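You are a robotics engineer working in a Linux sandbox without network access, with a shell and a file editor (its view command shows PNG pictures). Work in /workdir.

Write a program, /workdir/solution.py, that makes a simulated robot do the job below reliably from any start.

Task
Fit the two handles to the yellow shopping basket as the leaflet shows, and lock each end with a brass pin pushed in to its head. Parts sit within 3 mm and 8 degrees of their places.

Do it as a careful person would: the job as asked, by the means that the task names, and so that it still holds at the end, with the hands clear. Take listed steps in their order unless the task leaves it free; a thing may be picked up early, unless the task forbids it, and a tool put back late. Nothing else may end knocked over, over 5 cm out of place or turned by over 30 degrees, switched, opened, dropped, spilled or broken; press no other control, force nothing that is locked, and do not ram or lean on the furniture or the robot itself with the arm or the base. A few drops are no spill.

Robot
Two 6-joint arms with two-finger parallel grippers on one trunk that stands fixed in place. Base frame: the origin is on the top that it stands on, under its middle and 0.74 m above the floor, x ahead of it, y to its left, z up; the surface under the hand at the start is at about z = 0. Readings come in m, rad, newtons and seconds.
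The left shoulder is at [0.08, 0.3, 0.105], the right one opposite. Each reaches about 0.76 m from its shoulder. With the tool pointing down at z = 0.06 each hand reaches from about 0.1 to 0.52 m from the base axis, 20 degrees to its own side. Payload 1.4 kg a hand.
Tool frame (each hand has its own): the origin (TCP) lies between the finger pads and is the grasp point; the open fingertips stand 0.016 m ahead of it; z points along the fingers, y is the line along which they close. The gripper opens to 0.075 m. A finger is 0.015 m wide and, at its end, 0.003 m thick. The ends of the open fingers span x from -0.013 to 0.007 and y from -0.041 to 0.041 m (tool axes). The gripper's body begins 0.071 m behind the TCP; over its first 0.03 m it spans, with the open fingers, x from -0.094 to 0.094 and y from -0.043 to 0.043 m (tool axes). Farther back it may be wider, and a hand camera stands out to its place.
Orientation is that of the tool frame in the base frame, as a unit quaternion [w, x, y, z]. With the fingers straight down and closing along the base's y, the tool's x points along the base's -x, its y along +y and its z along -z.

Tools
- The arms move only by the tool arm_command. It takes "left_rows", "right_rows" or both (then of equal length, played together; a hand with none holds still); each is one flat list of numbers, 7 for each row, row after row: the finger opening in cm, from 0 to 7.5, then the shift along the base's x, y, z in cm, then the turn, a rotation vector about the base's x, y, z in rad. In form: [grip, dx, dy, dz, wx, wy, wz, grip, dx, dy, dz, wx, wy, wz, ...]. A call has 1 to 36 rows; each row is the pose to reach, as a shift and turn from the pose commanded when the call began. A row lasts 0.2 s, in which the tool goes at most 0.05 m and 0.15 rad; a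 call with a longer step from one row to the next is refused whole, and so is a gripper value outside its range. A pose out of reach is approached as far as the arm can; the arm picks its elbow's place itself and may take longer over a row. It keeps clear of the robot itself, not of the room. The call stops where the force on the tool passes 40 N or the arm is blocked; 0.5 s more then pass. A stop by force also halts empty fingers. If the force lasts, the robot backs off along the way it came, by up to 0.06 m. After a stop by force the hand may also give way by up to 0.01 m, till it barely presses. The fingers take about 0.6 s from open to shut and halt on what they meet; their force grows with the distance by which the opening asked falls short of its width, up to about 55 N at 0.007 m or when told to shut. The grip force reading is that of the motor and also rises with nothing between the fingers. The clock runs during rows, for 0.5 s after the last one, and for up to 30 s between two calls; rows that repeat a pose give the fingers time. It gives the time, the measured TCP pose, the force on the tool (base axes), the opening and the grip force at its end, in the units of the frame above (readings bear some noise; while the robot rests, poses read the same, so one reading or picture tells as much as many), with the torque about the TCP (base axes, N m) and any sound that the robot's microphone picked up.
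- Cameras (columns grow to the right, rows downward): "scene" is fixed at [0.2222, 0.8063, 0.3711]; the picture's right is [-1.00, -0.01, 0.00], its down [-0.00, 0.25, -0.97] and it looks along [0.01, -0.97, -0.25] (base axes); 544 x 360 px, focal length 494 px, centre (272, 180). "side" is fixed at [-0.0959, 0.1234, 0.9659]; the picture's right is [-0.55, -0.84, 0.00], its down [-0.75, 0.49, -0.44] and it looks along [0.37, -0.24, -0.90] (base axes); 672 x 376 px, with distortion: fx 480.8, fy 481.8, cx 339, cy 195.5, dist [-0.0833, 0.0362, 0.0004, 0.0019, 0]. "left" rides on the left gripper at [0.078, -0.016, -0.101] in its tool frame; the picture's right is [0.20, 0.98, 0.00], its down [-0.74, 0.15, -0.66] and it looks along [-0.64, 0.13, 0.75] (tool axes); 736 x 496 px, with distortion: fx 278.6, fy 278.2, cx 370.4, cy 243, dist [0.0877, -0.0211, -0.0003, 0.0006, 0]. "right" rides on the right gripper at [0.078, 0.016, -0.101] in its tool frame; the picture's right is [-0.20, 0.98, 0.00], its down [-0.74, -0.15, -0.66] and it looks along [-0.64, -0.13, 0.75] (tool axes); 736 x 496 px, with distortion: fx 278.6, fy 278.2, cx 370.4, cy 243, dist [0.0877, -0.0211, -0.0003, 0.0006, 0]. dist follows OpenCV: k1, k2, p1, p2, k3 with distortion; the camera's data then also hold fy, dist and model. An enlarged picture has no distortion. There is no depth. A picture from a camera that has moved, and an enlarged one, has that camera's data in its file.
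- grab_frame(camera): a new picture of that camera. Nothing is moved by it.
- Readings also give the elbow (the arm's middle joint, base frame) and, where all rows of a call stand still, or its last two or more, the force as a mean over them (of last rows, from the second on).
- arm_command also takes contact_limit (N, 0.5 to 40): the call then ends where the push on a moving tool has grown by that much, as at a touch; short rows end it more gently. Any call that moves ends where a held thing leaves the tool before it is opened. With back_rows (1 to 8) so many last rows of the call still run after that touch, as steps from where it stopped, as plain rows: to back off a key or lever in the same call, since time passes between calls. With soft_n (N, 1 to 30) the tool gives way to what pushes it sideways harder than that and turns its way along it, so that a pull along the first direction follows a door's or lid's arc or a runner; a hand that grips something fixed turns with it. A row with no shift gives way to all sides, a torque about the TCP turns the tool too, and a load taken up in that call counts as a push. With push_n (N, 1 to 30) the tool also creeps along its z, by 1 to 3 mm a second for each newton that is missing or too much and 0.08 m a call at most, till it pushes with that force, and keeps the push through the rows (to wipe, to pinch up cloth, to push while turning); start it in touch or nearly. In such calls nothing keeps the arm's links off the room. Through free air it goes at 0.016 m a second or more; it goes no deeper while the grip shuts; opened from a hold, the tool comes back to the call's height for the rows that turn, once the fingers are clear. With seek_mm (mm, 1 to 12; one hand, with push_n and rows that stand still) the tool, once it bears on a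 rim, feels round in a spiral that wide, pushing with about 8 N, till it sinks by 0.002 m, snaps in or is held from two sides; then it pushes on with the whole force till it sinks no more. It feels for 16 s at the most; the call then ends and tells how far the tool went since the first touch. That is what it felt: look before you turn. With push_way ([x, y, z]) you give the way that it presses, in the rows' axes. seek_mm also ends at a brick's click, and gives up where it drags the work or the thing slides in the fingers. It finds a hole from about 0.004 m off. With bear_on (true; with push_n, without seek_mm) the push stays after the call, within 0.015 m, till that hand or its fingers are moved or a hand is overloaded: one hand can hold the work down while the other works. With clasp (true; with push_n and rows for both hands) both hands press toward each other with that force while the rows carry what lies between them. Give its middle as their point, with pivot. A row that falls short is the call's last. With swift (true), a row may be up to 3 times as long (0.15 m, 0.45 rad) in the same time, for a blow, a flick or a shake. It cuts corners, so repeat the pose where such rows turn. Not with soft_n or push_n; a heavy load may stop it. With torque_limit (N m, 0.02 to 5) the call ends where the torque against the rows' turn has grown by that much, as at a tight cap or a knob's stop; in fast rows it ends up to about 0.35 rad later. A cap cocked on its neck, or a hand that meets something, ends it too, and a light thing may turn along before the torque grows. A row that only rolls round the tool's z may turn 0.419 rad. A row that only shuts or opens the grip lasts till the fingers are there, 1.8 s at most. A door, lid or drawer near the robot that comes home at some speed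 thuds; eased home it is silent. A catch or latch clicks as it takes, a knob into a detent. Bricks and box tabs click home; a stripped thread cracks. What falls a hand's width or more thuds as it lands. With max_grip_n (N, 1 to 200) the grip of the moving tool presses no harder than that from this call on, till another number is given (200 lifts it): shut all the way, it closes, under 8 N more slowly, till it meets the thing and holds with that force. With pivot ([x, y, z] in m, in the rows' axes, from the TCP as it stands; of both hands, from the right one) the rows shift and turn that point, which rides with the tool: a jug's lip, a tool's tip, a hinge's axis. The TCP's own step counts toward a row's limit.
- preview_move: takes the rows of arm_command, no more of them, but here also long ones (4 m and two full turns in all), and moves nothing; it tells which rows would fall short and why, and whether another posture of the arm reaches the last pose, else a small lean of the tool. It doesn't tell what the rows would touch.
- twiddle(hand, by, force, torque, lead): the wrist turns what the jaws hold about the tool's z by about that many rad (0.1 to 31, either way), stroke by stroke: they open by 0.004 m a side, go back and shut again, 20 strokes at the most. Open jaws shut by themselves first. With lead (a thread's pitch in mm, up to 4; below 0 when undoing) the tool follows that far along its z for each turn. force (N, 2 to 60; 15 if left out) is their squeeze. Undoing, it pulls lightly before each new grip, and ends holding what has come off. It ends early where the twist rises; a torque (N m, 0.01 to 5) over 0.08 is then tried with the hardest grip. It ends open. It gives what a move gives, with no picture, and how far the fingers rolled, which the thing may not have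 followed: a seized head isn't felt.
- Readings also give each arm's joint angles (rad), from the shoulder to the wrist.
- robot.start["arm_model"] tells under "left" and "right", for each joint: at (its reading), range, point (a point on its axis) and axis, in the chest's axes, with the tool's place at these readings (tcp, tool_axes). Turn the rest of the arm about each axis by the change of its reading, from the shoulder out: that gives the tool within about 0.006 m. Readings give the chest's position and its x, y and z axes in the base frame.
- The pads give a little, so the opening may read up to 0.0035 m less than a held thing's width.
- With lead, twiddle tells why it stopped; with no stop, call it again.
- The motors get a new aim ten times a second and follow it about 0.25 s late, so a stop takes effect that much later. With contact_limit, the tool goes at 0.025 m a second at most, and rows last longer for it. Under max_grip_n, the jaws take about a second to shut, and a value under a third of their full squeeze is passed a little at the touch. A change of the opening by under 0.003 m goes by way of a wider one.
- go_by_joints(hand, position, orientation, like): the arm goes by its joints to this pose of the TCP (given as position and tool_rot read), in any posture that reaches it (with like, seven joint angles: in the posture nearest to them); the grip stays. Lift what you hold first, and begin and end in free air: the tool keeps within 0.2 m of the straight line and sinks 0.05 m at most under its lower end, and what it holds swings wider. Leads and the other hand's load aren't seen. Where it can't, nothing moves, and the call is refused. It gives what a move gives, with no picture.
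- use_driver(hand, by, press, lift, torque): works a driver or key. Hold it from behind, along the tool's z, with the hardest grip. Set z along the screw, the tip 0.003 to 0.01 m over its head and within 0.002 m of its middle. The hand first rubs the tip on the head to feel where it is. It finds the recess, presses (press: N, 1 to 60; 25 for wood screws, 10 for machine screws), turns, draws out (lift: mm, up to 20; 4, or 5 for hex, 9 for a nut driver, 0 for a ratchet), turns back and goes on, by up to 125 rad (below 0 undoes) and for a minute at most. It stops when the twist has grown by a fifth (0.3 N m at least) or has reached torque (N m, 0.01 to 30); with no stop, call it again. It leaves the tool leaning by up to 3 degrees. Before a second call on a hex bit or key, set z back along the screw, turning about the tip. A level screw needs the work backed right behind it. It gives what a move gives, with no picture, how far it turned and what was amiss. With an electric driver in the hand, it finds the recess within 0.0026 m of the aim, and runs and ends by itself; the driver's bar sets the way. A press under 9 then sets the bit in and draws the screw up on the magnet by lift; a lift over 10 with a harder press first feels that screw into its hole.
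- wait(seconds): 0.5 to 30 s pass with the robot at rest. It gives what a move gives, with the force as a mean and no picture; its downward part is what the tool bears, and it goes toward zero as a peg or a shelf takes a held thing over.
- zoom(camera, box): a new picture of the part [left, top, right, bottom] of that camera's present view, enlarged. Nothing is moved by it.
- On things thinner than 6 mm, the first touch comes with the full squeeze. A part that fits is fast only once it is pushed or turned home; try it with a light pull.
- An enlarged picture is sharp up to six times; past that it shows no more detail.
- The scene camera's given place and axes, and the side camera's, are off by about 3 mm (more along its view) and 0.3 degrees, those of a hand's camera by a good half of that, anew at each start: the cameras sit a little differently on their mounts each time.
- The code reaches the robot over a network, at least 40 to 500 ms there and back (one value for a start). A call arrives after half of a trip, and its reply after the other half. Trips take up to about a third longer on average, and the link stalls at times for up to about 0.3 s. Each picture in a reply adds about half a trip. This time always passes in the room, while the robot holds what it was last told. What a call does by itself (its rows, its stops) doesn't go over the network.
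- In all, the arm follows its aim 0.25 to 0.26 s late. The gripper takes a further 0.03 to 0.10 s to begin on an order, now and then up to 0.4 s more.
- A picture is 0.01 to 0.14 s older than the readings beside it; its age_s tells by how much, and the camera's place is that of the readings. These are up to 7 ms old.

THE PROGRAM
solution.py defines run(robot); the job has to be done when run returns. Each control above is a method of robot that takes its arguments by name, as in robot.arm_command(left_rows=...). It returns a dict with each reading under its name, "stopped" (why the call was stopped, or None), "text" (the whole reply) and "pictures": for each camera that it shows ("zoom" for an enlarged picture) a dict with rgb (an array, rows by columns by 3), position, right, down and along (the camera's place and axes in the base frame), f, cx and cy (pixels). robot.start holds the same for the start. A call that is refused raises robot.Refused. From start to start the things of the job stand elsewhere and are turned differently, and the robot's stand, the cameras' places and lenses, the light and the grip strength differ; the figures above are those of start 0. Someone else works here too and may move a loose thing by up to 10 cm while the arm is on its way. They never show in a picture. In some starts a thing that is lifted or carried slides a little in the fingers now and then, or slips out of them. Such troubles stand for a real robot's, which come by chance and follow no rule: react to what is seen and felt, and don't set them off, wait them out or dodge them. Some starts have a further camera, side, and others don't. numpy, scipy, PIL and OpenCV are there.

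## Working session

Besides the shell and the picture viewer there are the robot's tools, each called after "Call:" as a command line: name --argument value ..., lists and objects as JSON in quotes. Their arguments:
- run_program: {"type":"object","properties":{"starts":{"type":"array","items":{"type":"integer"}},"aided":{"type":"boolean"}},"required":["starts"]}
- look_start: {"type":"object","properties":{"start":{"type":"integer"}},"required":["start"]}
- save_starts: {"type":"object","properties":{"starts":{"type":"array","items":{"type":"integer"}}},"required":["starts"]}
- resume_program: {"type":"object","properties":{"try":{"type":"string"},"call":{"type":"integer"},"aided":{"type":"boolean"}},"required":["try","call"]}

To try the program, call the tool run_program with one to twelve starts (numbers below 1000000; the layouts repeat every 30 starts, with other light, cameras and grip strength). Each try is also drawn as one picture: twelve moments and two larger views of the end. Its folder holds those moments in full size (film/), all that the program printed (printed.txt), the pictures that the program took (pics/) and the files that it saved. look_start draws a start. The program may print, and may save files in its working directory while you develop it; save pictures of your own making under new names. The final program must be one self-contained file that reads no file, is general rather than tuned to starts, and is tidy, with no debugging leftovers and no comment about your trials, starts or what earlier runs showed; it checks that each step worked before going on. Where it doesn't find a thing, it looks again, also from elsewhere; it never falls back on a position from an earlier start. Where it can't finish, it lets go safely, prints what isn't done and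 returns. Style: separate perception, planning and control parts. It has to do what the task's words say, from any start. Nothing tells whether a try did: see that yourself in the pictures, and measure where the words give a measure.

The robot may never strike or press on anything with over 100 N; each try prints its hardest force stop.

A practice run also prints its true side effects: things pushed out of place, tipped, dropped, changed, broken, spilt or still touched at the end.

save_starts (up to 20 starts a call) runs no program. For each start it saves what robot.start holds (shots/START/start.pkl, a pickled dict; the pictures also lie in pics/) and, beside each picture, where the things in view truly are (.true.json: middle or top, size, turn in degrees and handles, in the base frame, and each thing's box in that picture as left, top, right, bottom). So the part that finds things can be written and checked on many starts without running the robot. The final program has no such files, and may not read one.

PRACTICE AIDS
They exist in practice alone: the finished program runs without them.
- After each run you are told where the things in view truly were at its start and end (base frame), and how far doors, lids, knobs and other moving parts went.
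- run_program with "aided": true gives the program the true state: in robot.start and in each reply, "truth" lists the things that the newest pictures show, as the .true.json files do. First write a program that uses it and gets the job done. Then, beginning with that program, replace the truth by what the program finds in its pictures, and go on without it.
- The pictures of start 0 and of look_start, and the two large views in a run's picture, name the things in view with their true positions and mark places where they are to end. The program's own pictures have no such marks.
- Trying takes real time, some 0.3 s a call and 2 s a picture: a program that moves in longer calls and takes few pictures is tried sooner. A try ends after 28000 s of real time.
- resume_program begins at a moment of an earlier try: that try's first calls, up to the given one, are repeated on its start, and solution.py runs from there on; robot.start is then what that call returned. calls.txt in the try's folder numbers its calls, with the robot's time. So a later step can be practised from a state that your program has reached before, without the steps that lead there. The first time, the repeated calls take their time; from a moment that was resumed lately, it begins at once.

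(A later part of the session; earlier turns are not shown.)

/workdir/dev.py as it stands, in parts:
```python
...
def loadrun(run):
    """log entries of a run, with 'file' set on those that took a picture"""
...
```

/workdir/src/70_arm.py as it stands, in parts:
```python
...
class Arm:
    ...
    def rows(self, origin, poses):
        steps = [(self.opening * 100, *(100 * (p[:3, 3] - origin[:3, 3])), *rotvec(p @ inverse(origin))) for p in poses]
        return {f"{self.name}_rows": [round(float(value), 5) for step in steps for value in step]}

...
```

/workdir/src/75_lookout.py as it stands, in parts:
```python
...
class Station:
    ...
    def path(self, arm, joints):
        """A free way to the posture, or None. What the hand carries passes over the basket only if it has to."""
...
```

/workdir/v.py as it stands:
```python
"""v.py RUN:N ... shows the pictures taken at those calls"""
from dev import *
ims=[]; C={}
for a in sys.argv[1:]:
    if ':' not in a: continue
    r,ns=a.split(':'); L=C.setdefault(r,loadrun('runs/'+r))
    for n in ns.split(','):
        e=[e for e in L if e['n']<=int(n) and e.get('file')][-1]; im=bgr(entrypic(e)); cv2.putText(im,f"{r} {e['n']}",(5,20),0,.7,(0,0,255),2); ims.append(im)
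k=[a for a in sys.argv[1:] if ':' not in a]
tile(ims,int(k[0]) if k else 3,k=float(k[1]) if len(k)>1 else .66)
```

```bash
cd /workdir && cat src/70_arm.py; diff -r src old/src_i
```

```text
# =============================================================================
# Control: one arm
# =============================================================================

FIRM, SOFT = 200, 1.5


class Stuck(Exception):
    """A step did not work."""


class Replan(Exception):
    """A thing was seen at another place than planned; the scene has been put right."""


@dataclass
class Held:
    """What a hand holds: its pose in the tool's axes and the balls that fill it.

    Origin is the tool's pose when it was taken, and retreat the shift that frees the hand from it when it is put down.
    """
    frame: np.ndarray
    balls: np.ndarray
    origin: np.ndarray
    retreat: np.ndarray


def in_short_steps(origin, poses):
    """The poses, with more of them wherever a step is too long for one row."""
    parts = []
    for start, end in zip([origin, *poses], poses):
        rows = max(length(end[:3, 3] - start[:3, 3]) / 0.047, length(rotvec(end @ inverse(start))) / 0.143)
        parts.append(between(start, end, int(rows) + 1)[1:])
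    return np.concatenate(parts)


class Arm:
    """Moves one arm and takes its camera's pictures. It is given true poses and corrects for the readings' errors."""

    def __init__(self, robot, name, calibration):
        self.robot, self.name, self.side, self.calibration = robot, name, SIDES[name], calibration
        self.angles = None
        self.read(robot.start)
        self.opening = min(OPEN, self.gap)
        self.given_mount = inverse(self.reading) @ Picture(robot.start["pictures"][name]).camera
        self.balance = white_balance(robot.start["pictures"][name]["rgb"])
        self.lens = self._picture(robot.start["pictures"][name], self.camera, 0.06)
        self.lens.cover([carry(self.tool, piece) for gap in (0, 0.02) for piece in gripper_pieces(gap)], 0.06)
        self.lens.free = np.pad(self.lens.free[15:-15, 15:-15], 15)
        self.held = None
        # The shift that frees the hand while it is close to something.
        self.way_out = None

    def read(self, reply):
        w, *xyz = reply[f"{self.name}_tool_rot"]
        self.reading = pose(reply[f"{self.name}_position"], Rotation.from_quat([*xyz, w]).as_matrix())
        before, self.angles = self.angles, joints_for(self.side, self.reading)
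        if before is not None:
            self.calibration.moved(self.side, self.angles - before)
        self.gap = reply[f"{self.name}_finger_gap"]
        self.force = np.array(reply[f"{self.name}_contact_force"])
        self.reply = reply

    @property
    def tool(self):
        return self.calibration.true_tool(self.side, self.angles)

    @property
    def joints(self):
        return joints_for(self.side, self.tool)

    @property
    def mount(self):
        return self.given_mount @ self.calibration.seat(self.side)

    @property
    def camera(self):
        return self.tool @ self.mount

    @property
    def load(self):
        return np.zeros((0, 4)) if self.held is None else np.c_[carry(self.held.frame, self.held.balls[:, :3]), self.held.balls[:, 3]]

    def is_empty(self):
        return self.gap < 1.2 * MM

    def body(self):
        return arm_boxes(self.side, self.joints, self.gap)

    def boxes(self):
        """The arm and its load as obstacles."""
        return arm_boxes(self.side, self.joints, OPEN) + [Box(self.tool @ pose(ball[:3]), np.full(3, ball[3])) for ball in self.load[::2]]

    def space(self, obstacles, other_arm):
        return Space(self.side, obstacles, other_arm, max(self.gap, self.opening), self.load, self.calibration.offsets(self.side))

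    def rows(self, origin, poses):
        steps = [(self.opening * 100, *(100 * (p[:3, 3] - origin[:3, 3])), *rotvec(p @ inverse(origin))) for p in poses]
        return {f"{self.name}_rows": [round(float(value), 5) for step in steps for value in step]}

    def play(self, origin, poses, strict):
        """Plays poses, as they are read, from the one last commanded. Tells whether all of them were within reach."""
        poses = in_short_steps(origin, poses)
        for _ in range(len(poses)):
            turns = length(rotvec(poses[:36] @ inverse(origin)))
            count = int(np.argmax(np.r_[turns > 2.4, True]))
            self.read(self.robot.arm_command(**self.rows(origin, poses[:count])))
            origin, poses = poses[count - 1], poses[count:]
            short = any("out of reach" in key for key in self.reply) and length(origin[:3, 3] - self.reading[:3, 3]) > 6 * MM
            if self.reply["stopped"] or (short and strict):
                raise Stuck(f"the {self.name} arm was stopped: {self.reply['stopped'] or 'out of reach'}")
            if short or not len(poses):
                break
        return not short

    def follow(self, tools, strict=True, within=np.inf):
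        """Goes through the poses. If something keeps the tool farther from the last one than that, it backs off.

        A stretched arm sags by itself, so ending too low counts half.
        """
        poses = np.r_[[self.reading], self.calibration.read_tools(self.side, np.array(tools))]
        if np.isnan(poses).any():
            raise Stuck(f"a pose is beyond the {self.name} arm's reach")
        in_reach = self.play(poses[0], poses[1:], strict)
        misses = (poses - self.reading)[:, :3, 3]
        if in_reach and length(np.minimum(misses[-1], misses[-1] * (1, 1, 0.5))) > within:
            self.play(poses[-1], poses[max(0, length(misses).argmin() - 2):-1][::-1], strict=False)
            raise Stuck(f"something is in the {self.name} hand's way")

    def travel(self, corners, strict=True):
        """Goes along a way through joint space, slower at both of its ends and with a load."""
        fine = np.concatenate([np.linspace(a, b, 200) for a, b in zip(corners, corners[1:])])
        tools = tool_frame(self.side, fine)
        effort = np.maximum.reduce([length(np.diff(tools[:, :3, 3], axis=0)) / 0.04,
                                    length(rotvec(tools[1:] @ inverse(tools[:-1]))) / 0.13,
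                                    np.abs(np.diff(fine, axis=0)).max(1) / 0.16]) * (1.5 if len(self.load) else 1)
        done = np.r_[0, np.cumsum(effort)]
        marks = np.linspace(0, done[-1], int(done[-1]) + 2)
        marks = np.sort(np.r_[marks[1:], marks[1] / 3, marks[-1] - marks[1] / 3])
        self.follow(tools[np.minimum(np.searchsorted(done, marks), len(tools) - 1)], strict, within=0.016)

    def line(self, goal, step=0.015, **options):
        start = self.tool
        count = max(length(goal[:3, 3] - start[:3, 3]) / step, length(rotvec(goal @ inverse(start))) / 0.08)
        self.follow(between(start, goal, int(count) + 1)[1:], **options)

    def twisted(self, goal):
        return length(rotvec(goal @ inverse(self.tool))) > 0.015

    def correct(self, goal, point):
        """One step that brings the tool's point to that of the goal; a slight twist is left as it is."""
        self.line(goal if self.twisted(goal) else shifted(self.tool, carry(goal, point) - carry(self.tool, point)))

    def settle(self, goal, within=0.6 * MM, tries=4, point=(0, 0, 0)):
        """Corrects what friction leaves between the tool's point and that of the goal, unless something holds it back."""
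        miss = np.inf
        for _ in range(tries):
            before, miss = miss, length(carry(goal, point) - carry(self.tool, point))
            if (miss < within and not self.twisted(goal)) or miss > max(4 * MM, 0.8 * before):
                break
            self.correct(goal, point)

    def reach_in(self, goal, **exactness):
        """Goes slowly to a pose that is close to a thing."""
        self.line(goal, step=0.008, within=7 * MM)
        self.settle(goal, **exactness)

    def creep(self, goal, direction, point, step=3 * MM):
        """Advances along the goal's line in short calls that correct each other, unless something blocks it."""
        distance = (carry(goal, point) - carry(self.tool, point)) @ direction
        for left in np.linspace(distance, 0, int(abs(distance) / step) + 2)[1:]:
            if (carry(goal, point) - carry(self.tool, point)) @ direction - left > step + 3 * MM:
                break
            self.correct(shifted(goal, -left * direction), point)

    def touch_down(self, goal, step=2.5 * MM):
        """Sinks along the goal's upright line until the tool lags behind its orders and bears on something. Gives that lag."""
        lag = 0.0
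        for _ in range(12):
            height = self.tool[2, 3]
            self.line(shifted(self.tool, (*(goal - self.tool)[:2, 3], -step)))
            lag += step - (height - self.tool[2, 3])
            if lag > (3 * MM if self.force[2] > 2.5 else 11 * MM):
                break
        return lag

    def lowest(self):
        """The height of the fingertips' lowest corner."""
        return carry(self.tool, np.concatenate(gripper_pieces(self.gap)[:2]))[:, 2].min()

    def pause(self):
        self.read(self.robot.wait(seconds=0.5))

    def withdraw(self):
        way_out, self.way_out = self.way_out, None
        if way_out is not None:
            self.line(shifted(self.tool, way_out), step=0.008, strict=False)

    def grip(self, opening, force=FIRM):
        self.opening = float(np.clip(opening, 0, OPEN))
        self.read(self.robot.arm_command(**self.rows(np.eye(4), [np.eye(4)]), max_grip_n=force))

    def picture(self):
        return self._picture(self.robot.grab_frame(camera=self.name)["pictures"][self.name], self.camera)

    def zoom(self, whole, points, margin=8):
        """An enlarged picture of the points; whole is a plain picture taken from here."""
        pixels = whole.pixels(points)
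        size = np.array([whole.width, whole.height], float)
        low, high = np.clip(pixels.min(0) - margin, 0, size), np.clip(pixels.max(0) + margin, 0, size)
        half = size / 2 * np.clip(((high - low) / size).max(), 1 / 6, 0.9)
        middle = np.clip((low + high) / 2, half, size - half)
        box = [int(round(value)) for value in (*(middle - half), *(middle + half))]
        return self._picture(self.robot.zoom(camera=self.name, box=box)["pictures"]["zoom"], whole.camera).among(whole.hiding)

    def _picture(self, data, camera, margin=0.02):
        picture = Picture(data, self.balance)
        picture.camera = camera
        picture.cover([carry(camera @ inverse(self.mount), piece) for piece in gripper_pieces(self.gap)], margin)
        return picture
diff -r src/36_table.py old/src_i/36_table.py
8,9d7
< # How far beyond the work area a pin may have been moved or may have rolled.
< FRINGE = 0.1
16c14
<     xs, ys = np.meshgrid(np.arange(-0.07, 0.66, step), np.arange(-0.76, 0.64, step), indexing="ij")
---
>     xs, ys = np.meshgrid(np.arange(-0.02, 0.66, step), np.arange(-0.76, 0.64, step), indexing="ij")
20,22c18,20
< def in_work_area(points, margin=0.0):
<     x, y = points[..., 0], np.abs(points[..., 1])
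<     return np.maximum.reduce([0.02 - x, x - 0.56, y - 0.55, np.hypot(x - 0.06, y - 0.22) - 0.5]) < margin
---
> def in_work_area(points):
>     x, y = points[..., 0], points[..., 1]
>     return (x > 0.02) & (x < 0.56) & (np.hypot(x - 0.06, np.abs(y) - 0.22) < 0.5) & (np.abs(y) < 0.55)
134c132
<     places = places[(areas > 25 * MM ** 2) & (areas < 700 * MM ** 2) & in_work_area(places, FRINGE)]
---
>     places = places[(areas > 25 * MM ** 2) & (areas < 700 * MM ** 2) & in_work_area(places)]
diff -r src/50_kinematics.py old/src_i/50_kinematics.py
9,10c9,10
< JOINT_LOW = np.array([-2.4, -1.536, 0.56, -1.536, -1.536, -2.059])
< JOINT_HIGH = np.array([2.4, 2.059, 3.054, 1.536, 1.536, 2.059])
---
> JOINT_LOW = np.array([-2.0, -1.536, 0.56, -1.536, -1.536, -2.059])
> JOINT_HIGH = np.array([2.0, 2.059, 3.054, 1.536, 1.536, 2.059])
diff -r src/56_views.py old/src_i/56_views.py
7,10c7,9
< def survey_postures(side, mount, rng, margin):
<     """Postures from which the hand's camera looks down at the work area, or up to the margin beyond it."""
<     inmost = -2.2 if margin else -1.7
<     joints = rng.uniform((inmost, -1.0, 0.9, 0.0, -0.9, -1.9), (0.7, 0.5, 2.4, 1.42, 0.9, 1.9), (30000, 6)) * (side, 1, 1, 1, 1, 1)
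---
> def survey_postures(side, mount, rng):
>     """Postures from which the hand's camera looks down at the table."""
>     joints = rng.uniform((-1.7, -1.0, 0.9, 0.0, -0.9, -1.9), (0.7, 0.5, 2.4, 1.42, 0.9, 1.9), (30000, 6)) * (side, 1, 1, 1, 1, 1)
15c14
<     joints = joints[in_work_area(aim, margin) & (tools[:, 2, 3] > 0.15) & (cameras[:, 2, 3] > 0.17)][:2500]
---
>     joints = joints[in_work_area(aim) & (tools[:, 2, 3] > 0.15) & (cameras[:, 2, 3] > 0.17)][:2500]
diff -r src/58_scene.py old/src_i/58_scene.py
54,56d53
<     def lacks_pins(self):
<         return len(self.pins) + len(self.pinned) < len(SOCKETS)
< 
diff -r src/75_lookout.py old/src_i/75_lookout.py
210,211c210,211
<     def survey_views(self, arm, margin=0.0):
<         return Viewpoints(arm.side, arm.mount, arm.lens, survey_postures(arm.side, arm.mount, self.rng, margin))
---
>     def survey_views(self, arm):
>         return Viewpoints(arm.side, arm.mount, arm.lens, survey_postures(arm.side, arm.mount, self.rng))
237c237
<         """Finds all that stands or lies on the table; if thorough, also pins that are half hidden or out on the fringe."""
---
>         """Looks over the whole table and finds all that stands or lies on it; if thorough, also pins that are half hidden."""
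239,245d238
<         self.look_over(0.0, thorough)
<         if thorough and self.scene.lacks_pins():
<             self.look_over(FRINGE, thorough)
<         take_stock(self.scene)
< 
<     def look_over(self, margin, thorough):
<         """Takes pictures of the work area, or with a margin chiefly of that, and notes the pins in them."""
247,248c240,241
<         cells = cells[in_work_area(cells, margin) & np.all([box.distance(cells) > 0.005 for box in ROBOT_BOXES], 0)]
<         wanted, tried = np.where(in_work_area(cells), 0.05 if margin else 1.0, 1.0), []
---
>         cells = cells[in_work_area(cells) & np.all([box.distance(cells) > 0.005 for box in ROBOT_BOXES], 0)]
>         wanted, tried = np.ones(len(cells)), []
250c243
<             views = self.survey_views(arm, margin)
---
>             views = self.survey_views(arm)
256c249
<                 enough = scores.max() < (3 if self.scene.lacks_pins() else np.inf if margin else 14)
---
>                 enough = scores.max() < (14 if len(self.scene.pins) + len(self.scene.pinned) >= 4 else 3)
265a259
>         take_stock(self.scene)
```

```bash
cd /workdir && cat pt.sh; sed -n 1,60p dev.py; grep -anE "^(25[4-9]|26[0-9]|27[0-9]|28[0-3]) " runs/041_start324/trace.txt | grep -a "look\|ODD" | cut -c1-160
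```

```text
#!/bin/bash
# compact trace of a run: pt.sh RUN [from] [to]
awk -v a=${2:-0} -v b=${3:-99999} '$1>=a && $1<=b' runs/$1/trace.txt | grep -v " look " | grep -v "None {.stops so far" | sed 's/  */ /g; s/\[ /[/g; s/ \]/]/g' | awk '/ track /{t=$4" "$5; next} {print $0, (t?"T "t:""); t=""}' | cut -d' ' -f1,3- | sed -E 's/(line up \[[^]]*\]) \[[^]]*\]/\1/' | cut -c1-${W:-140}
import glob,json,pickle,os,sys
for f in sorted(glob.glob('/workdir/src/*.py')): exec(compile(open(f).read(),f,'exec'))
np.set_printoptions(precision=4,suppress=True,linewidth=160)
def loadpic(run,n):
    f=glob.glob(f'{run}/pics/{n:03d}_*.json')[0]; P=json.load(open(f))
    P['rgb']=cv2.imread(f[:-5]+'.png')[:,:,::-1].copy(); return Picture(P)
def bgr(p): return np.clip(p.rgb[:,:,::-1],0,255).astype(np.uint8).copy()
def tile(ims,n,out='/workdir/tmp/a.png',k=1):
    H=max(i.shape[0] for i in ims);W=max(i.shape[1] for i in ims)
    cs=[np.pad(i,((0,H-i.shape[0]),(0,W-i.shape[1]),(0,0))) for i in ims]
    while len(cs)%n: cs.append(np.zeros_like(cs[0]))
    im=np.vstack([np.hstack(cs[i:i+n]) for i in range(0,len(cs),n)])
    if k!=1: im=cv2.resize(im,None,fx=k,fy=k,interpolation=cv2.INTER_AREA)
    cv2.imwrite(out,im)
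def dots(im,uv,col,k=1,r=1):
    for u,v in np.reshape(uv,(-1,2)):
        if abs(u)<5000 and abs(v)<5000: cv2.circle(im,(int(((u+.5)*k-.5)*16),int(((v+.5)*k-.5)*16)),int(r*16),col,-1,cv2.LINE_AA,4)
def toolpose(d,h):
    q=d[h+'_tool_rot']; return pose(d[h+'_position'],Rotation.from_quat([*q[1:],q[0]]).as_matrix())
def draw(P,k=1):
    im=bgr(P); im[P.free==0]=im[P.free==0]//2+np.array([60,0,0],np.uint8)
    return cv2.resize(im,None,fx=k,fy=k,interpolation=cv2.INTER_CUBIC) if k!=1 else im
def draw_basket(P,T,k=1,im=None):
    im=draw(P,k) if im is None else im
    m=WEAVE_MODEL.match(P,T,1.5*MM); dots(im,P.pixels(carry(T,m.points)),(0,0,255),k,1)
    for lo,hi in socket_boxes(): dots(im,P.pixels(carry(T,np.array(list(itertools.product(*zip(lo,hi)))))),(255,0,255),k,1.2)
    return im
def draw_outline(model,P,T,k=1,im=None,reach=MM):
    im=draw(P,k) if im is None else im
    pts,_,_=model.outline(carry(inverse(T),P.eye)); dots(im,P.pixels(carry(T,pts)),(255,0,0),k,1.3)
    m=match_outline(model,P,T,reach); dots(im,m.pixels,(0,0,255),k,1.1)
    return im
def mmdeg(T): return (six(T)*[1e3,1e3,1e3,57.3,57.3,57.3]).round(2)
def loadrun(run):
    """log entries of a run, with 'file' set on those that took a picture"""
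    run=glob.glob(f'/workdir/runs/{run:03d}_*')[0] if isinstance(run,int) else run
    L=pickle.load(open(run+'/dump.pkl','rb'))
    F=[f for f in sorted(glob.glob(run+'/pics/*.json'),key=lambda f:int(os.path.basename(f).split('_')[0])) if not os.path.basename(f).startswith('000') and 'true' not in f]
    E=[e for e in L if e['name'] in('grab_frame','zoom')]
    F=F[len(F)-len(E):]
    for e,f in zip(E,F): e['file']=f
    return L
def entrypic(e):
    f=e['file']; P=json.load(open(f)); P['rgb']=cv2.imread(f[:-5]+'.png')[:,:,::-1].copy(); h=e['kw']['camera']
    first=sorted(glob.glob(os.path.dirname(f)+f'/*_{h}.png'))[0]
    P=Picture(P,white_balance(cv2.imread(first)[:,:,::-1])); P.h=h
    if h in SIDES:
        P.tool=toolpose(e['read'],h); P.mount=inverse(P.tool)@P.camera; P.gap=e['read'][h+'_finger_gap']
        if e.get('extra'): P.tool,P.mount=e['extra'][h]; P.camera=P.tool@P.mount
        P.cover([carry(P.tool,p) for p in gripper_pieces(P.gap)],0.02)
    return P
def survey(run):
    """plain pictures of a survey run, with the cameras of the final calibration"""
    L=loadrun(run); D=pickle.load(open(run+'/sweep.pkl','rb')); cal=Calibration(); cal.state=D['cal'].copy()
    for side in(1,-1): cal.state[cal._of(side)][cal.PASSING]=0
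    out=[];zooms=[]
    for e in L:
        if e['name'] not in('grab_frame','zoom'): continue
        P=entrypic(e); h=e['kw']['camera']; side=SIDES[h]; raw=Picture(dict(json.load(open(e['file'])),rgb=P.rgb))
        rd=toolpose(e['read'],h); ang=joints_for(side,rd); P.camera=cal.true_tool(side,ang)@inverse(rd)@raw.camera@cal.seat(side)
146:258 418s ODD right 0.87 47 chi 45.7 [168.7 -64.3   5.2   1.8  -0.2  93.3]
147:260 419s ODD right 0.87 48 chi 43.2 [168.7 -64.4   5.2   1.8  -0.2  93.3]
148:260 419s look right 0.87 48 chi 20.5 [171.4 -70.2   0.    0.    0.   93.2]
150:264 422s ODD right 0.86 43 chi 50.3 [173.2 -65.8   2.3   0.5  -0.   94.8]
151:266 424s look right 0.86 55 chi 16.4 [172.4 -69.8   0.    0.    0.   93.7]
153:270 427s look right 0.84 51 chi 9.1 [173.  -69.8   0.    0.    0.   93.8]
155:274 431s look right 0.87 54 chi 9.7 [173.1 -69.6   0.    0.    0.   93.9]
157:277 433s look right 0.87 46 chi 1.1 [178.7 -67.9   0.    0.    0.   95.5]
159:280 435s look right 0.84 45 chi 0.9 [172.  -69.4   0.    0.    0.   95.2]
161:283 438s look right 0.87 31 chi 0.3 [197.8 105.8   0.    0.    0.    3.9]
```

```bash
cd /workdir && python v.py 041_start324:256,260,274,277,280,283 3 0.66
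```

```text
(no output)
```

View /workdir/tmp/a.png

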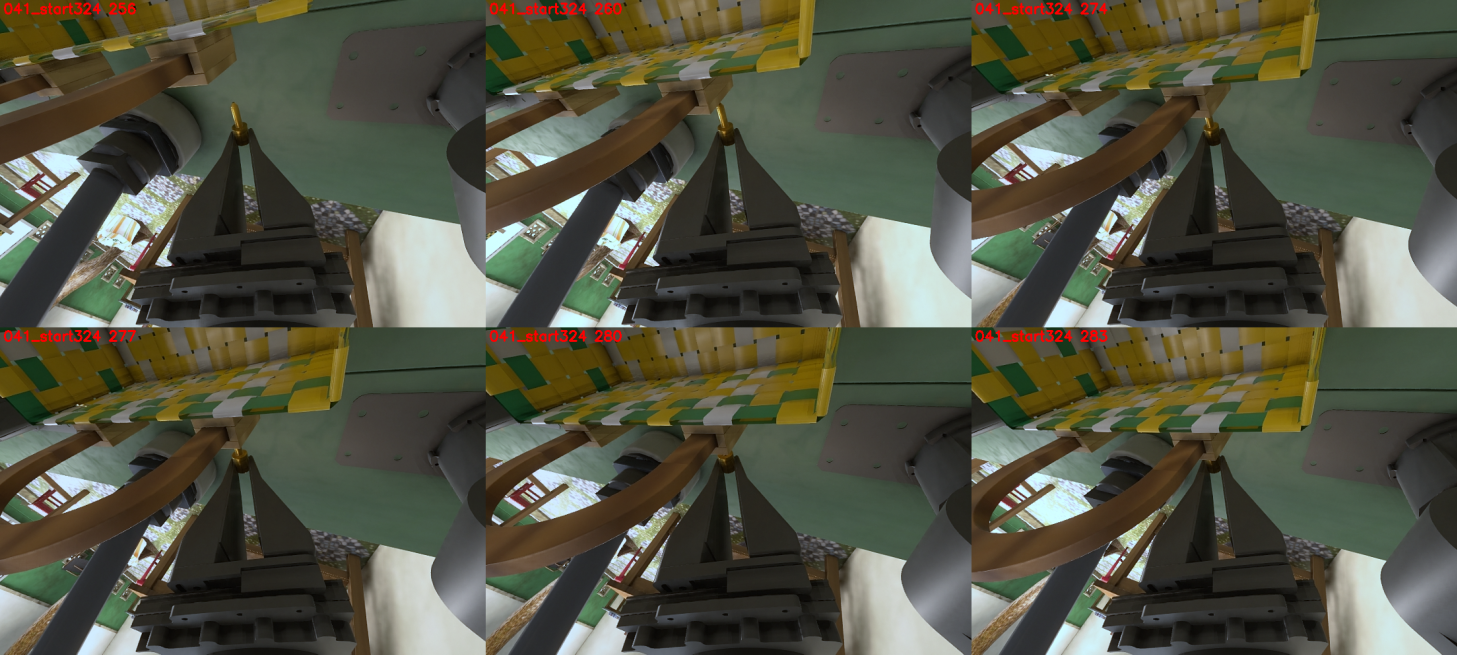

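```bash
cd /workdir && sed -n 95,152p src/32_basket.py; cat > tmp/q.py <<'E'
import sys; sys.path.insert(0,"/workdir")
from dev import *
L=loadrun('runs/041_start324')
for e in L:
    if e['n'] in (260,283,374,375,376,377,378,379,640,641,642,643,644,645,646,647,648):
        r=e['read']; print(e['n'],e['name'],np.round(r['right_position'],3),np.round(r.get('right_joint angles',[0]),2),r['right_contact_force'], len(e['kw'].get('right_rows',[]))//7, [k for k in e.keys()] if e['n']==260 else '')
E
python tmp/q.py; awk '$1>=375 && $1<=380 || $1>=641 && $1<=648' runs/041_start324/trace.txt | cut -c1-400; cat src/55_calibration.py
```

```text
def search_basket(picture, frames, tries=12):
    """The best fit that can be reached from any of many rough poses."""
    blur = 3.5 * MM * picture.focal[0] / np.median(length(frames[:, :3, 3] - picture.eye))
    tints = cv2.GaussianBlur(tint(picture.rgb), (0, 0), blur)
    scores = []
    for batch in np.array_split(frames, len(frames) // 400 + 1):
        likeness, cells = WEAVE_MODEL.likeness(picture, tints, batch)
        scores.append(likeness * np.sqrt(cells))
    scores = np.concatenate(scores)
    corners = np.array([(0.1, 0, 0.05), (-0.1, 0, 0.05)]) @ frames[:, :3, :3].transpose(0, 2, 1) + frames[:, None, :3, 3]
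    best = Fit(frames[0])
    for _ in range(tries):
        index = scores.argmax()
        fit = fit_basket(picture, frames[index])
        if fit.likeness ** 2 * fit.edges > best.likeness ** 2 * best.edges:
            best = fit
        if is_basket(best) and best.likeness > 0.88:
            break
        scores[length(corners - corners[index]).max(1) < 12 * MM] = -np.inf
    return best


def basket_candidates(picture):
    """Poses of a basket that stands on the table wherever the picture shows much yellow."""
    tints = tint(picture.rgb)
    yellow = ((tints[..., 1] < -1.0) & (np.abs(tints[..., 0] - 0.2) < 0.35)) * picture.free
    grid = np.array([(x, y, 0.04) for x in np.arange(0.05, 0.5, 0.007) for y in np.arange(-0.35, 0.35, 0.007)])
    ring = np.array(list(itertools.product(np.linspace(-0.07, 0.07, 9), np.linspace(-0.07, 0.07, 9), [0])))
    density = sample(cv2.blur(yellow, (7, 7)), picture.pixels(grid[:, None] + ring), cv2.BORDER_CONSTANT).mean(1)
    places = grid[np.argsort(-density)[:330]]
    spins = np.array([upright(0, 0, yaw) for yaw in np.radians(np.arange(0, 360, 5))])
    return (np.array([pose((x, y, 0)) for x, y, _ in places])[:, None] @ spins).reshape(-1, 4, 4)


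def poses_about(picture, frame):
    """The pose as it would seem if the camera were turned by some degrees."""
    tilts = np.radians(np.arange(-6, 6.1, 1))
    return np.array([picture.camera @ nudge([0, 0, 0, a, b, 0]) @ inverse(picture.camera) @ frame for a in tilts for b in tilts])


def locate_basket(picture, last=None):
    """The basket's pose: near where it last stood if it fits there, else anywhere on the table.

    Where only a strip of it is in view, it is looked for near that place alone.
    """
    fits, cells = [Fit(np.eye(4))], np.inf
    if last is not None:
        cells = WEAVE_MODEL.likeness(picture, picture.rgb[..., :2], last[None])[1][0]
        for x, y in NEAR_SHIFTS if cells >= 8 else ():
            fits.append(fit_basket(picture, last @ pose((x, y, 0)), STANDING))
            if is_basket(fits[-1]) and fits[-1].likeness > 0.88:
                return fits[-1]
        if cells >= 60:
            fits.append(search_basket(picture, poses_about(picture, last), tries=4))
    if cells >= 60 and max(fit.likeness * is_basket(fit) for fit in fits) < 0.85:
        fits.append(search_basket(picture, basket_candidates(picture)))
    return max(fits, key=lambda fit: fit.likeness * is_basket(fit))
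260 grab_frame [ 0.03  -0.108  0.112] [ 2.09 -0.69  0.    2.42  1.    1.75 -1.18] [-1.3, 0.0, 0.4] 0 ['n', 'name', 'kw', 'read', 'truth', 'text', 'note', 'extra', 'file']
283 grab_frame [ 0.056 -0.103  0.119] [ 1.9  -0.77  0.    2.44  1.    1.67 -1.42] [-0.7, 0.0, -0.6] 0 
374 zoom [ 0.121 -0.12   0.13 ] [ 1.99 -0.38  0.    2.33  1.27  2.18 -1.2 ] [-0.6, -0.6, 1.5] 0 
375 arm_command [ 0.149 -0.132  0.238] [ 1.61 -0.89  0.    2.14  1.01  2.25  0.26] [-1.6, 0.7, -1.9] 20 
376 arm_command [ 0.128 -0.152  0.127] [ 1.58 -1.06  0.    2.51  1.01  2.18  0.85] [-3.7, 2.7, 3.5] 5 
377 arm_command [ 0.144 -0.141  0.194] [ 1.57 -0.97  0.    2.3   1.    2.22  0.48] [1.7, 0.6, -2.3] 3 
378 arm_command [ 0.144 -0.143  0.194] [ 1.57 -0.97  0.    2.29  1.01  2.22  0.49] [1.7, -0.6, -1.6] 1 
379 arm_command [ 0.296 -0.322  0.334] [-0.05 -0.49  0.    1.52  1.2   1.63 -0.  ] [0.7, -1.6, 2.3] 13 
640 zoom [ 0.392 -0.022  0.187] [0.41 0.45 0.   1.23 1.31 1.03 1.58] [-1.1, -1.1, -0.2] 0 
641 arm_command [0.429 0.029 0.123] [0.71 0.86 0.   0.61 1.35 1.56 0.14] [-3.6, -1.0, 2.3] 24 
642 arm_command [0.407 0.01  0.133] [0.63 0.74 0.   0.78 1.37 1.44 0.6 ] [5.3, 5.0, 1.2] 8 
643 arm_command [0.406 0.009 0.132] [0.63 0.74 0.   0.78 1.37 1.44 0.6 ] [0.4, 0.3, -1.1] 0 
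644 arm_command [ 0.39  -0.232  0.066] [0.05 0.1  0.   1.98 0.82 1.51 1.25] [1.5, 0.3, 0.0] 22 
645 arm_command [ 0.399 -0.218  0.079] [0.08 0.13 0.   1.9  0.86 1.48 1.22] [-3.5, -1.4, -0.4] 2 
646 arm_command [ 0.296 -0.321  0.336] [-0.04 -0.48  0.    1.5   1.22  1.65  0.01] [-0.8, 0.7, -2.3] 18 
647 arm_command [ 0.296 -0.32   0.336] [-0.04 -0.48  0.    1.5   1.22  1.65  0.01] [0.8, -0.7, 0.3] 0 
648 grab_frame [ 0.296 -0.32   0.336] [-0.04 -0.48  0.    1.5   1.22  1.65  0.01] [0.8, -0.7, 0.3] 0 
377 586s TROUBLE something is in the right hand's way
642 918s TROUBLE something is in the right hand's way
648 933s look left 0.99 42 chi 13.1 [244.4 -69.    0.    0.    0.  120. ]


# =============================================================================
# Perception: where the hands truly are
# =============================================================================

class Calibration:
    """A Kalman filter over both arms' errors and the basket's place, fed by sights of the basket.

    Per arm: joint offsets, passing joint errors (play and sag), the foot's tilt and the camera's seat.
    """

    OFFSET, PASSING, FOOT, SEAT, SIZE = slice(0, 6), slice(6, 12), slice(12, 15), slice(15, 21), 21
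    PASSING_SPREAD = np.radians([0.18, 0.15, 0.15, 0.25, 0.2, 0.2])
    SPREAD = np.r_[np.radians([1.2, 0.8, 0.8, 1.2, 2.0, 2.0]), PASSING_SPREAD, np.radians([0.3, 0.3, 0.01]),
                   np.full(3, 1.3 * MM), np.radians([0.15, 0.15, 0.15])]
    BASKET = slice(2 * SIZE, 2 * SIZE + 3)

    def __init__(self):
        self.state = np.zeros(2 * self.SIZE + 3)
        self.covariance = np.diag(np.r_[self.SPREAD, self.SPREAD, np.ones(3)] ** 2)

    def _of(self, side):
        return slice(0, self.SIZE) if side > 0 else slice(self.SIZE, 2 * self.SIZE)

    def _foot(self, side, errors):
        return pose(arm_base(side), turn(errors[self.FOOT])) @ pose(-arm_base(side))

    def true_tool(self, side, joints, state=None):
        errors = (self.state if state is None else state)[self._of(side)]
        return self._foot(side, errors) @ tool_frame(side, joints + errors[self.OFFSET] + errors[self.PASSING])

    def read_tools(self, side, tools):
        """The poses to command so that the tool truly comes to these."""
        errors = self.state[self._of(side)]
        joints = joints_for(side, inverse(self._foot(side, errors)) @ tools)
        return tool_frame(side, joints - errors[self.OFFSET] - errors[self.PASSING])

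    def offsets(self, side):
        return self.state[self._of(side)][self.OFFSET].copy()

    def seat(self, side, state=None):
        return nudge((self.state if state is None else state)[self._of(side)][self.SEAT])

    @property
    def basket(self):
        return upright(*self.state[self.BASKET])

    def moved(self, side, travel):
        """Passing errors fade as the joints travel."""
        keep = np.exp(-np.minimum(np.abs(travel) / 0.01, 0.3) - np.abs(travel).sum() / 1.5)
        index = np.arange(len(self.state))[self._of(side)][self.PASSING]
        self.state[index] *= keep
        self.covariance[index] *= keep[:, None]
        self.covariance[:, index] *= keep
        self.covariance[index, index] += (1 - keep ** 2) * self.PASSING_SPREAD ** 2

    def sight(self, side, joints, mount, seen, information, moved):
        """Learns from the standing basket's pose in the camera's axes. Tells whether it agreed with what was known.

        If the basket may have been moved, its old place is forgotten.
        """
        def miss(state):
            camera = self.true_tool(side, joints, state) @ mount @ self.seat(side, state)
            return six(inverse(camera @ seen) @ upright(*state[self.BASKET]))

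        prior, covariance = self.state.copy(), self.covariance.copy()
        if moved:
            basket = self.true_tool(side, joints) @ mount @ self.seat(side) @ seen
            prior[self.BASKET] = (*basket[:2, 3], yaw_of(basket))
            covariance[self.BASKET] = covariance[:, self.BASKET] = 0
            covariance[self.BASKET, self.BASKET] = np.diag([0.05, 0.05, 0.3]) ** 2
        noise = 3 * np.linalg.inv(information) + np.diag(np.r_[np.full(3, 0.15 * MM), np.full(3, 0.001)] ** 2)
        used = np.r_[np.arange(len(prior))[self._of(side)], np.arange(len(prior))[self.BASKET]]
        state, slopes = prior, np.zeros((6, len(prior)))
        for _ in range(2):
            here = miss(state)
            for index in used:
                slopes[:, index] = (miss(state + 1e-5 * (np.arange(len(state)) == index)) - here) / 1e-5
            surprise = slopes @ (state - prior) - here
            weight = np.linalg.inv(slopes @ covariance @ slopes.T + noise)
            gain = covariance @ slopes.T @ weight
            state = prior + gain @ surprise
        self.surprise = surprise @ weight @ surprise
        if self.surprise > (80 if moved else 40):
            return False
        covariance -= gain @ slopes @ covariance
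        self.state, self.covariance = state, (covariance + covariance.T) / 2
        return True
```

```bash
cd /workdir && cat > tmp/q.py <<'E'
import sys; sys.path.insert(0,"/workdir")
from dev import *
L=loadrun('runs/041_start324')
prev=None
for e in L:
    if e['n'] in (375,376,377,639,641,642,644,645,646) and 'right_rows' in e['kw']:
        r=e['read']; rows=np.array(e['kw']['right_rows']).reshape(-1,7)
        want=np.array(prev['read']['right_position'])+rows[-1,1:4]/100
        print(e['n'],'want',want.round(4),'got',np.round(r['right_position'],4),'miss',((want-r['right_position'])*1e3).round(1), e['note'], str(e['text'])[:200].replace('\n',' | '))
    prev=e
E
python tmp/q.py; grep -n "def is_basket" -A4 src/32_basket.py; grep -n "NEAR_SHIFTS\|^STANDING" src/32_basket.py; sed -n 60,94p src/32_basket.py; ls runs/041_start324/film
```

```text
375 want [ 0.1476 -0.1321  0.2381] got [ 0.1492 -0.1324  0.2375] miss [-1.6  0.3  0.6]  time: 583.2 | left_position: [0.2706, 0.3378, 0.3052] | left_tool_rot: [0.367, -0.105, 0.924, 0.03] | left_contact_force: [-0.2, -0.5, -0.1] | left_ft_torque: [-0.03, 0.03, 0.02] | left_finger_gap: 0.0749 | left_
376 want [ 0.1347 -0.1636  0.1153] got [ 0.1282 -0.1524  0.1274] miss [  6.5 -11.2 -12.1]  time: 585.0 | left_position: [0.2706, 0.3379, 0.3052] | left_tool_rot: [0.367, -0.105, 0.924, 0.03] | left_contact_force: [0.7, -0.4, 1.0] | left_ft_torque: [-0.04, 0.01, 0.03] | left_finger_gap: 0.0749 | left_gr
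377 want [ 0.1368 -0.1322  0.2018] got [ 0.1436 -0.1414  0.1944] miss [-6.8  9.2  7.4]  time: 586.3 | left_position: [0.2706, 0.3378, 0.3052] | left_tool_rot: [0.367, -0.105, 0.924, 0.03] | left_contact_force: [0.2, 0.8, -0.8] | left_ft_torque: [-0.02, -0.02, 0.0] | left_finger_gap: 0.0749 | left_gr
641 want [ 0.4009 -0.0064  0.0995] got [0.4287 0.0291 0.1226] miss [-27.8 -35.5 -23.1]  time: 914.9 | left_position: [0.2686, 0.3375, 0.3079] | left_tool_rot: [0.371, -0.104, 0.922, 0.029] | left_contact_force: [0.5, 0.0, 0.2] | left_ft_torque: [0.01, -0.01, -0.01] | left_finger_gap: 0.0 | left_grip
642 want [0.4202 0.0345 0.157 ] got [0.4069 0.0095 0.1329] miss [13.3 25.  24.1]  time: 917.5 | left_position: [0.2686, 0.3376, 0.3079] | left_tool_rot: [0.371, -0.104, 0.922, 0.029] | left_contact_force: [0.6, -0.9, 0.3] | left_ft_torque: [-0.01, 0.01, 0.02] | left_finger_gap: 0.0 | left_grip
644 want [ 0.4059 -0.2234  0.0658] got [ 0.3902 -0.2323  0.0657] miss [15.7  8.9  0.1]  time: 923.8 | left_position: [0.2685, 0.3379, 0.3078] | left_tool_rot: [0.371, -0.105, 0.922, 0.029] | left_contact_force: [0.1, -0.2, 0.1] | left_ft_torque: [0.03, -0.01, 0.0] | left_finger_gap: 0.02 | left_grip
645 want [ 0.3979 -0.2152  0.0787] got [ 0.3991 -0.2184  0.0794] miss [-1.2  3.2 -0.7]  time: 925.0 | left_position: [0.2685, 0.3379, 0.3078] | left_tool_rot: [0.371, -0.105, 0.922, 0.029] | left_contact_force: [0.8, -1.0, -0.2] | left_ft_torque: [-0.01, -0.01, -0.02] | left_finger_gap: 0.02 | left_
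646 want [ 0.2945 -0.3209  0.335 ] got [ 0.2956 -0.3206  0.3357] miss [-1.1 -0.3 -0.7]  time: 929.3 | left_position: [0.2685, 0.3379, 0.3078] | left_tool_rot: [0.371, -0.105, 0.922, 0.029] | left_contact_force: [-0.8, -0.7, -0.8] | left_ft_torque: [-0.01, -0.04, 0.0] | left_finger_gap: 0.02 | left_g
80:def is_basket(fit):
81-    return fit.edges >= 18 and fit.likeness > 0.7 + 3 / fit.edges
82-
83-
84-def fit_basket(picture, guess, spread=LOOSE):
76:STANDING = np.array([6 * MM, 6 * MM, 3 * MM, 0.012, 0.012, 0.05])
77:NEAR_SHIFTS = 8 * MM * np.array(sorted(itertools.product((0, -1, 1), repeat=2), key=np.linalg.norm))
144:        for x, y in NEAR_SHIFTS if cells >= 8 else ():
        """For each pose, how well the picture's colours agree with the weave's (at most 1), and how many cells show."""
        frames = inverse(picture.camera) @ frames
        rotations, origins = frames[:, :3, :3], frames[:, None, :3, 3]
        eyes = -origins @ rotations
        pixels = picture.project(self.cells @ rotations.transpose(0, 2, 1) + origins)
        seen = self.visible(self.cells, self.normals, eyes[0] if sockets else eyes, 0.2, sockets) & picture.shows(pixels)
        weights = seen[..., None] / np.maximum(seen.sum(-1), 1)[:, None, None]
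        observed, expected = sample(tints, pixels), tint(COLOURS)[self.colours][None]
        observed, expected = (values - np.sum(values * weights, 1, keepdims=True) for values in (observed, expected))
        both, first, second = (np.sum(weights * a * b, (1, 2))
                               for a, b in ((observed, expected), (observed, observed), (expected, expected)))
        return both / np.sqrt(np.maximum(first, 0.1 * second) * second + 1e-9), seen.sum(-1)


WEAVE_MODEL = Weave()
LOOSE = np.array([0.03, 0.03, 0.03, 0.15, 0.15, 0.15])
STANDING = np.array([6 * MM, 6 * MM, 3 * MM, 0.012, 0.012, 0.05])
NEAR_SHIFTS = 8 * MM * np.array(sorted(itertools.product((0, -1, 1), repeat=2), key=np.linalg.norm))


def is_basket(fit):
    return fit.edges >= 18 and fit.likeness > 0.7 + 3 / fit.edges


def fit_basket(picture, guess, spread=LOOSE):
    """The basket's pose, from a guess that is within about half a strap."""
    frame = guess
    for reach in MM * np.array([8, 6, 4, 2.5, 1.5]):
        found = WEAVE_MODEL.match(picture, frame, reach)
        if len(found.points) < 12:
            return Fit(guess)
        frame, information = solve_pose(frame, [found], guess, spread)
    likeness, _ = WEAVE_MODEL.likeness(picture, tint(picture.rgb), frame[None], sockets=True)
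    return Fit(frame, information, float(likeness[0]), int(np.sum(np.abs(found.misses(frame)) < 1.4)))

00_0s.png
01_46s.png
02_96s.png
03_144s.png
04_211s.png
05_296s.png
06_456s.png
07_628s.png
08_777s.png
09_909s.png
10_1122s.png
11_1277s.png
```

```bash
cd /workdir && cat > tmp/q.py <<'E'
import sys; sys.path.insert(0,"/workdir")
from dev import *
L=loadrun('runs/041_start324')
for e in L:
    if e['n'] in (376,641,642):
        print(e['n'], [l for l in str(e['text']).split('\n') if not l.startswith('left') and not l.startswith('chest')][:14])
        print(np.array(e['kw']['right_rows']).reshape(-1,7)[-8:].round(2))
    if e['n'] in (374,382,639,648,652):
        print(e['n'], str(e['truth'])[:600])
E
python tmp/q.py | cut -c1-900; python v.py 041_start324:373,639,648,652 2 0.9
```

```text
374 [{'name': 'shopping basket', 'centre': [0.256, -0.059, 0.055], 'size': [0.179, 0.214, 0.11], 'yaw': 34.0, 'tilt': 0, 'foot_top_z': [0.0, 0.11]}, {'name': 'basket handle', 'centre': [0.323, -0.014, 0.133], 'size': [0.007, 0.114, 0.119], 'yaw': 34.0, 'tilt': 0, 'foot_top_z': [0.073, 0.192]}, {'name': 'brass pin', 'centre': [0.08, 0.14, 0.006], 'size': [0.011, 0.011, 0.031], 'yaw': 3.0, 'tilt': 90, 'foot_top_z': [0.0, 0.011]}, {'name': 'brass pin', 'centre': [0.175, 0.104, 0.006], 'size': [0.011, 0.011, 0.031], 'yaw': 168.0, 'tilt': 90, 'foot_top_z': [0.0, 0.011]}, {'name': 'basket handle', 'cent
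376 ['time: 585.0', 'right_position: [0.1282, -0.1524, 0.1274]', 'right_tool_rot: [0.379, -0.223, 0.876, 0.2]', 'right_contact_force: [-3.7, 2.7, 3.5]', 'right_ft_torque: [-0.31, 0.2, -0.59]', 'right_finger_gap: 0.0002', 'right_grip_force: 39.6', 'right_joint angles: [1.576, -1.063, 0.0, 2.51, 1.011, 2.185, 0.852]', 'right_elbow: [0.0579, -0.5122, 0.2339]', "right joints allow a turn about the tool's z of: [1.396, 0.0]"]
[[  0.    -0.11  -0.32  -0.97   0.06   0.07  -0.06]
 [  0.    -0.59  -1.1   -4.78   0.06   0.16  -0.14]
 [  0.    -1.05  -2.04  -8.56   0.06   0.24  -0.23]
 [  0.    -1.33  -2.75 -11.03   0.06   0.3   -0.29]
 [  0.    -1.45  -3.12 -12.22   0.07   0.32  -0.32]]
382 [{'name': 'shopping basket', 'centre': [0.256, -0.059, 0.055], 'size': [0.179, 0.214, 0.11], 'yaw': 34.0, 'tilt': 0, 'foot_top_z': [0.0, 0.11]}, {'name': 'basket handle', 'centre': [0.323, -0.014, 0.133], 'size': [0.007, 0.114, 0.119], 'yaw': 34.0, 'tilt': 0, 'foot_top_z': [0.073, 0.192]}, {'name': 'brass pin', 'centre': [0.08, 0.14, 0.006], 'size': [0.011, 0.011, 0.031], 'yaw': 3.0, 'tilt': 90, 'foot_top_z': [0.0, 0.011]}, {'name': 'brass pin', 'centre': [0.175, 0.104, 0.006], 'size': [0.011, 0.011, 0.031], 'yaw': 168.0, 'tilt': 90, 'foot_top_z': [0.0, 0.011]}, {'name': 'basket handle', 'cent
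639 [{'name': 'shopping basket', 'centre': [0.259, -0.062, 0.055], 'size': [0.179, 0.214, 0.11], 'yaw': 33.0, 'tilt': 0, 'foot_top_z': [0.0, 0.11]}, {'name': 'basket handle', 'centre': [0.326, -0.018, 0.133], 'size': [0.007, 0.114, 0.119], 'yaw': 33.0, 'tilt': 0, 'foot_top_z': [0.073, 0.192]}, {'name': 'brass pin', 'centre': [0.157, -0.069, 0.089], 'size': [0.011, 0.011, 0.031], 'yaw': -55.0, 'tilt': 93, 'foot_top_z': [0.081, 0.096]}, {'name': 'brass pin', 'centre': [0.306, 0.027, 0.089], 'size': [0.011, 0.011, 0.031], 'yaw': 122.0, 'tilt': 93, 'foot_top_z': [0.081, 0.096]}, {'name': 'basket handl
641 ['time: 914.9', 'right_position: [0.4287, 0.0291, 0.1226]', 'right_tool_rot: [0.149, -0.282, 0.945, 0.072]', 'right_contact_force: [-3.6, -1.0, 2.3]', 'right_ft_torque: [0.34, -0.16, -0.16]', 'right_finger_gap: 0.0093', 'right_grip_force: 57.0', 'right_joint angles: [0.714, 0.857, 0.0, 0.606, 1.346, 1.562, 0.136]', 'right_elbow: [0.2263, -0.1572, 0.278]', "right joints allow a turn about the tool's z of: [1.92, -2.269]"]
[[ 0.    0.07  1.97 -5.86 -0.32 -0.59  1.15]
 [ 0.    0.16  1.89 -6.39 -0.33 -0.6   1.24]
 [ 0.    0.27  1.81 -6.9  -0.35 -0.62  1.32]
 [ 0.    0.39  1.73 -7.4  -0.36 -0.63  1.41]
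 [ 0.    0.53  1.65 -7.88 -0.37 -0.64  1.49]
 [ 0.    0.69  1.57 -8.34 -0.38 -0.65  1.58]
 [ 0.    0.79  1.53 -8.61 -0.39 -0.65  1.64]
 [ 0.    0.84  1.51 -8.75 -0.39 -0.65  1.66]]
642 ['time: 917.5', 'right_position: [0.4069, 0.0095, 0.1329]', 'right_tool_rot: [0.063, -0.023, 0.99, 0.121]', 'right_contact_force: [5.3, 5.0, 1.2]', 'right_ft_torque: [0.18, -0.23, -0.02]', 'right_finger_gap: 0.0093', 'right_grip_force: 56.8', 'right_joint angles: [0.63, 0.745, 0.0, 0.778, 1.374, 1.445, 0.6]', 'right_elbow: [0.2213, -0.1838, 0.2984]', "right joints allow a turn about the tool's z of: [1.396, -2.793]"]
[[ 0.   -0.05  0.02  0.13  0.01  0.   -0.02]
 [ 0.   -0.15  0.06  0.41  0.03  0.01 -0.07]
 [ 0.   -0.31  0.13  0.87  0.06  0.02 -0.16]
 [ 0.   -0.44  0.21  1.35  0.09  0.03 -0.24]
 [ 0.   -0.57  0.3   1.84  0.12  0.05 -0.32]
 [ 0.   -0.68  0.38  2.36  0.15  0.06 -0.4 ]
 [ 0.   -0.77  0.46  2.89  0.18  0.08 -0.47]
 [ 0.   -0.85  0.54  3.44  0.21  0.1  -0.55]]
648 [{'name': 'shopping basket', 'centre': [0.257, -0.058, 0.055], 'size': [0.179, 0.214, 0.11], 'yaw': 34.0, 'tilt': 0, 'foot_top_z': [0.0, 0.11]}, {'name': 'basket handle', 'centre': [0.324, -0.012, 0.133], 'size': [0.007, 0.114, 0.119], 'yaw': 34.0, 'tilt': 0, 'foot_top_z': [0.073, 0.192]}, {'name': 'brass pin', 'centre': [0.156, -0.066, 0.089], 'size': [0.011, 0.011, 0.031], 'yaw': -54.0, 'tilt': 93, 'foot_top_z': [0.081, 0.096]}, {'name': 'brass pin', 'centre': [0.303, 0.033, 0.089], 'size': [0.011, 0.011, 0.031], 'yaw': 123.0, 'tilt': 93, 'foot_top_z': [0.081, 0.096]}, {'name': 'basket handl
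652 [{'name': 'shopping basket', 'centre': [0.257, -0.058, 0.055], 'size': [0.179, 0.214, 0.11], 'yaw': 34.0, 'tilt': 0, 'foot_top_z': [0.0, 0.11]}, {'name': 'basket handle', 'centre': [0.324, -0.012, 0.133], 'size': [0.007, 0.114, 0.119], 'yaw': 34.0, 'tilt': 0, 'foot_top_z': [0.073, 0.192]}, {'name': 'brass pin', 'centre': [0.156, -0.066, 0.089], 'size': [0.011, 0.011, 0.031], 'yaw': -54.0, 'tilt': 93, 'foot_top_z': [0.081, 0.096]}, {'name': 'brass pin', 'centre': [0.303, 0.033, 0.089], 'size': [0.011, 0.011, 0.031], 'yaw': 123.0, 'tilt': 93, 'foot_top_z': [0.081, 0.096]}, {'name': 'basket handl
```

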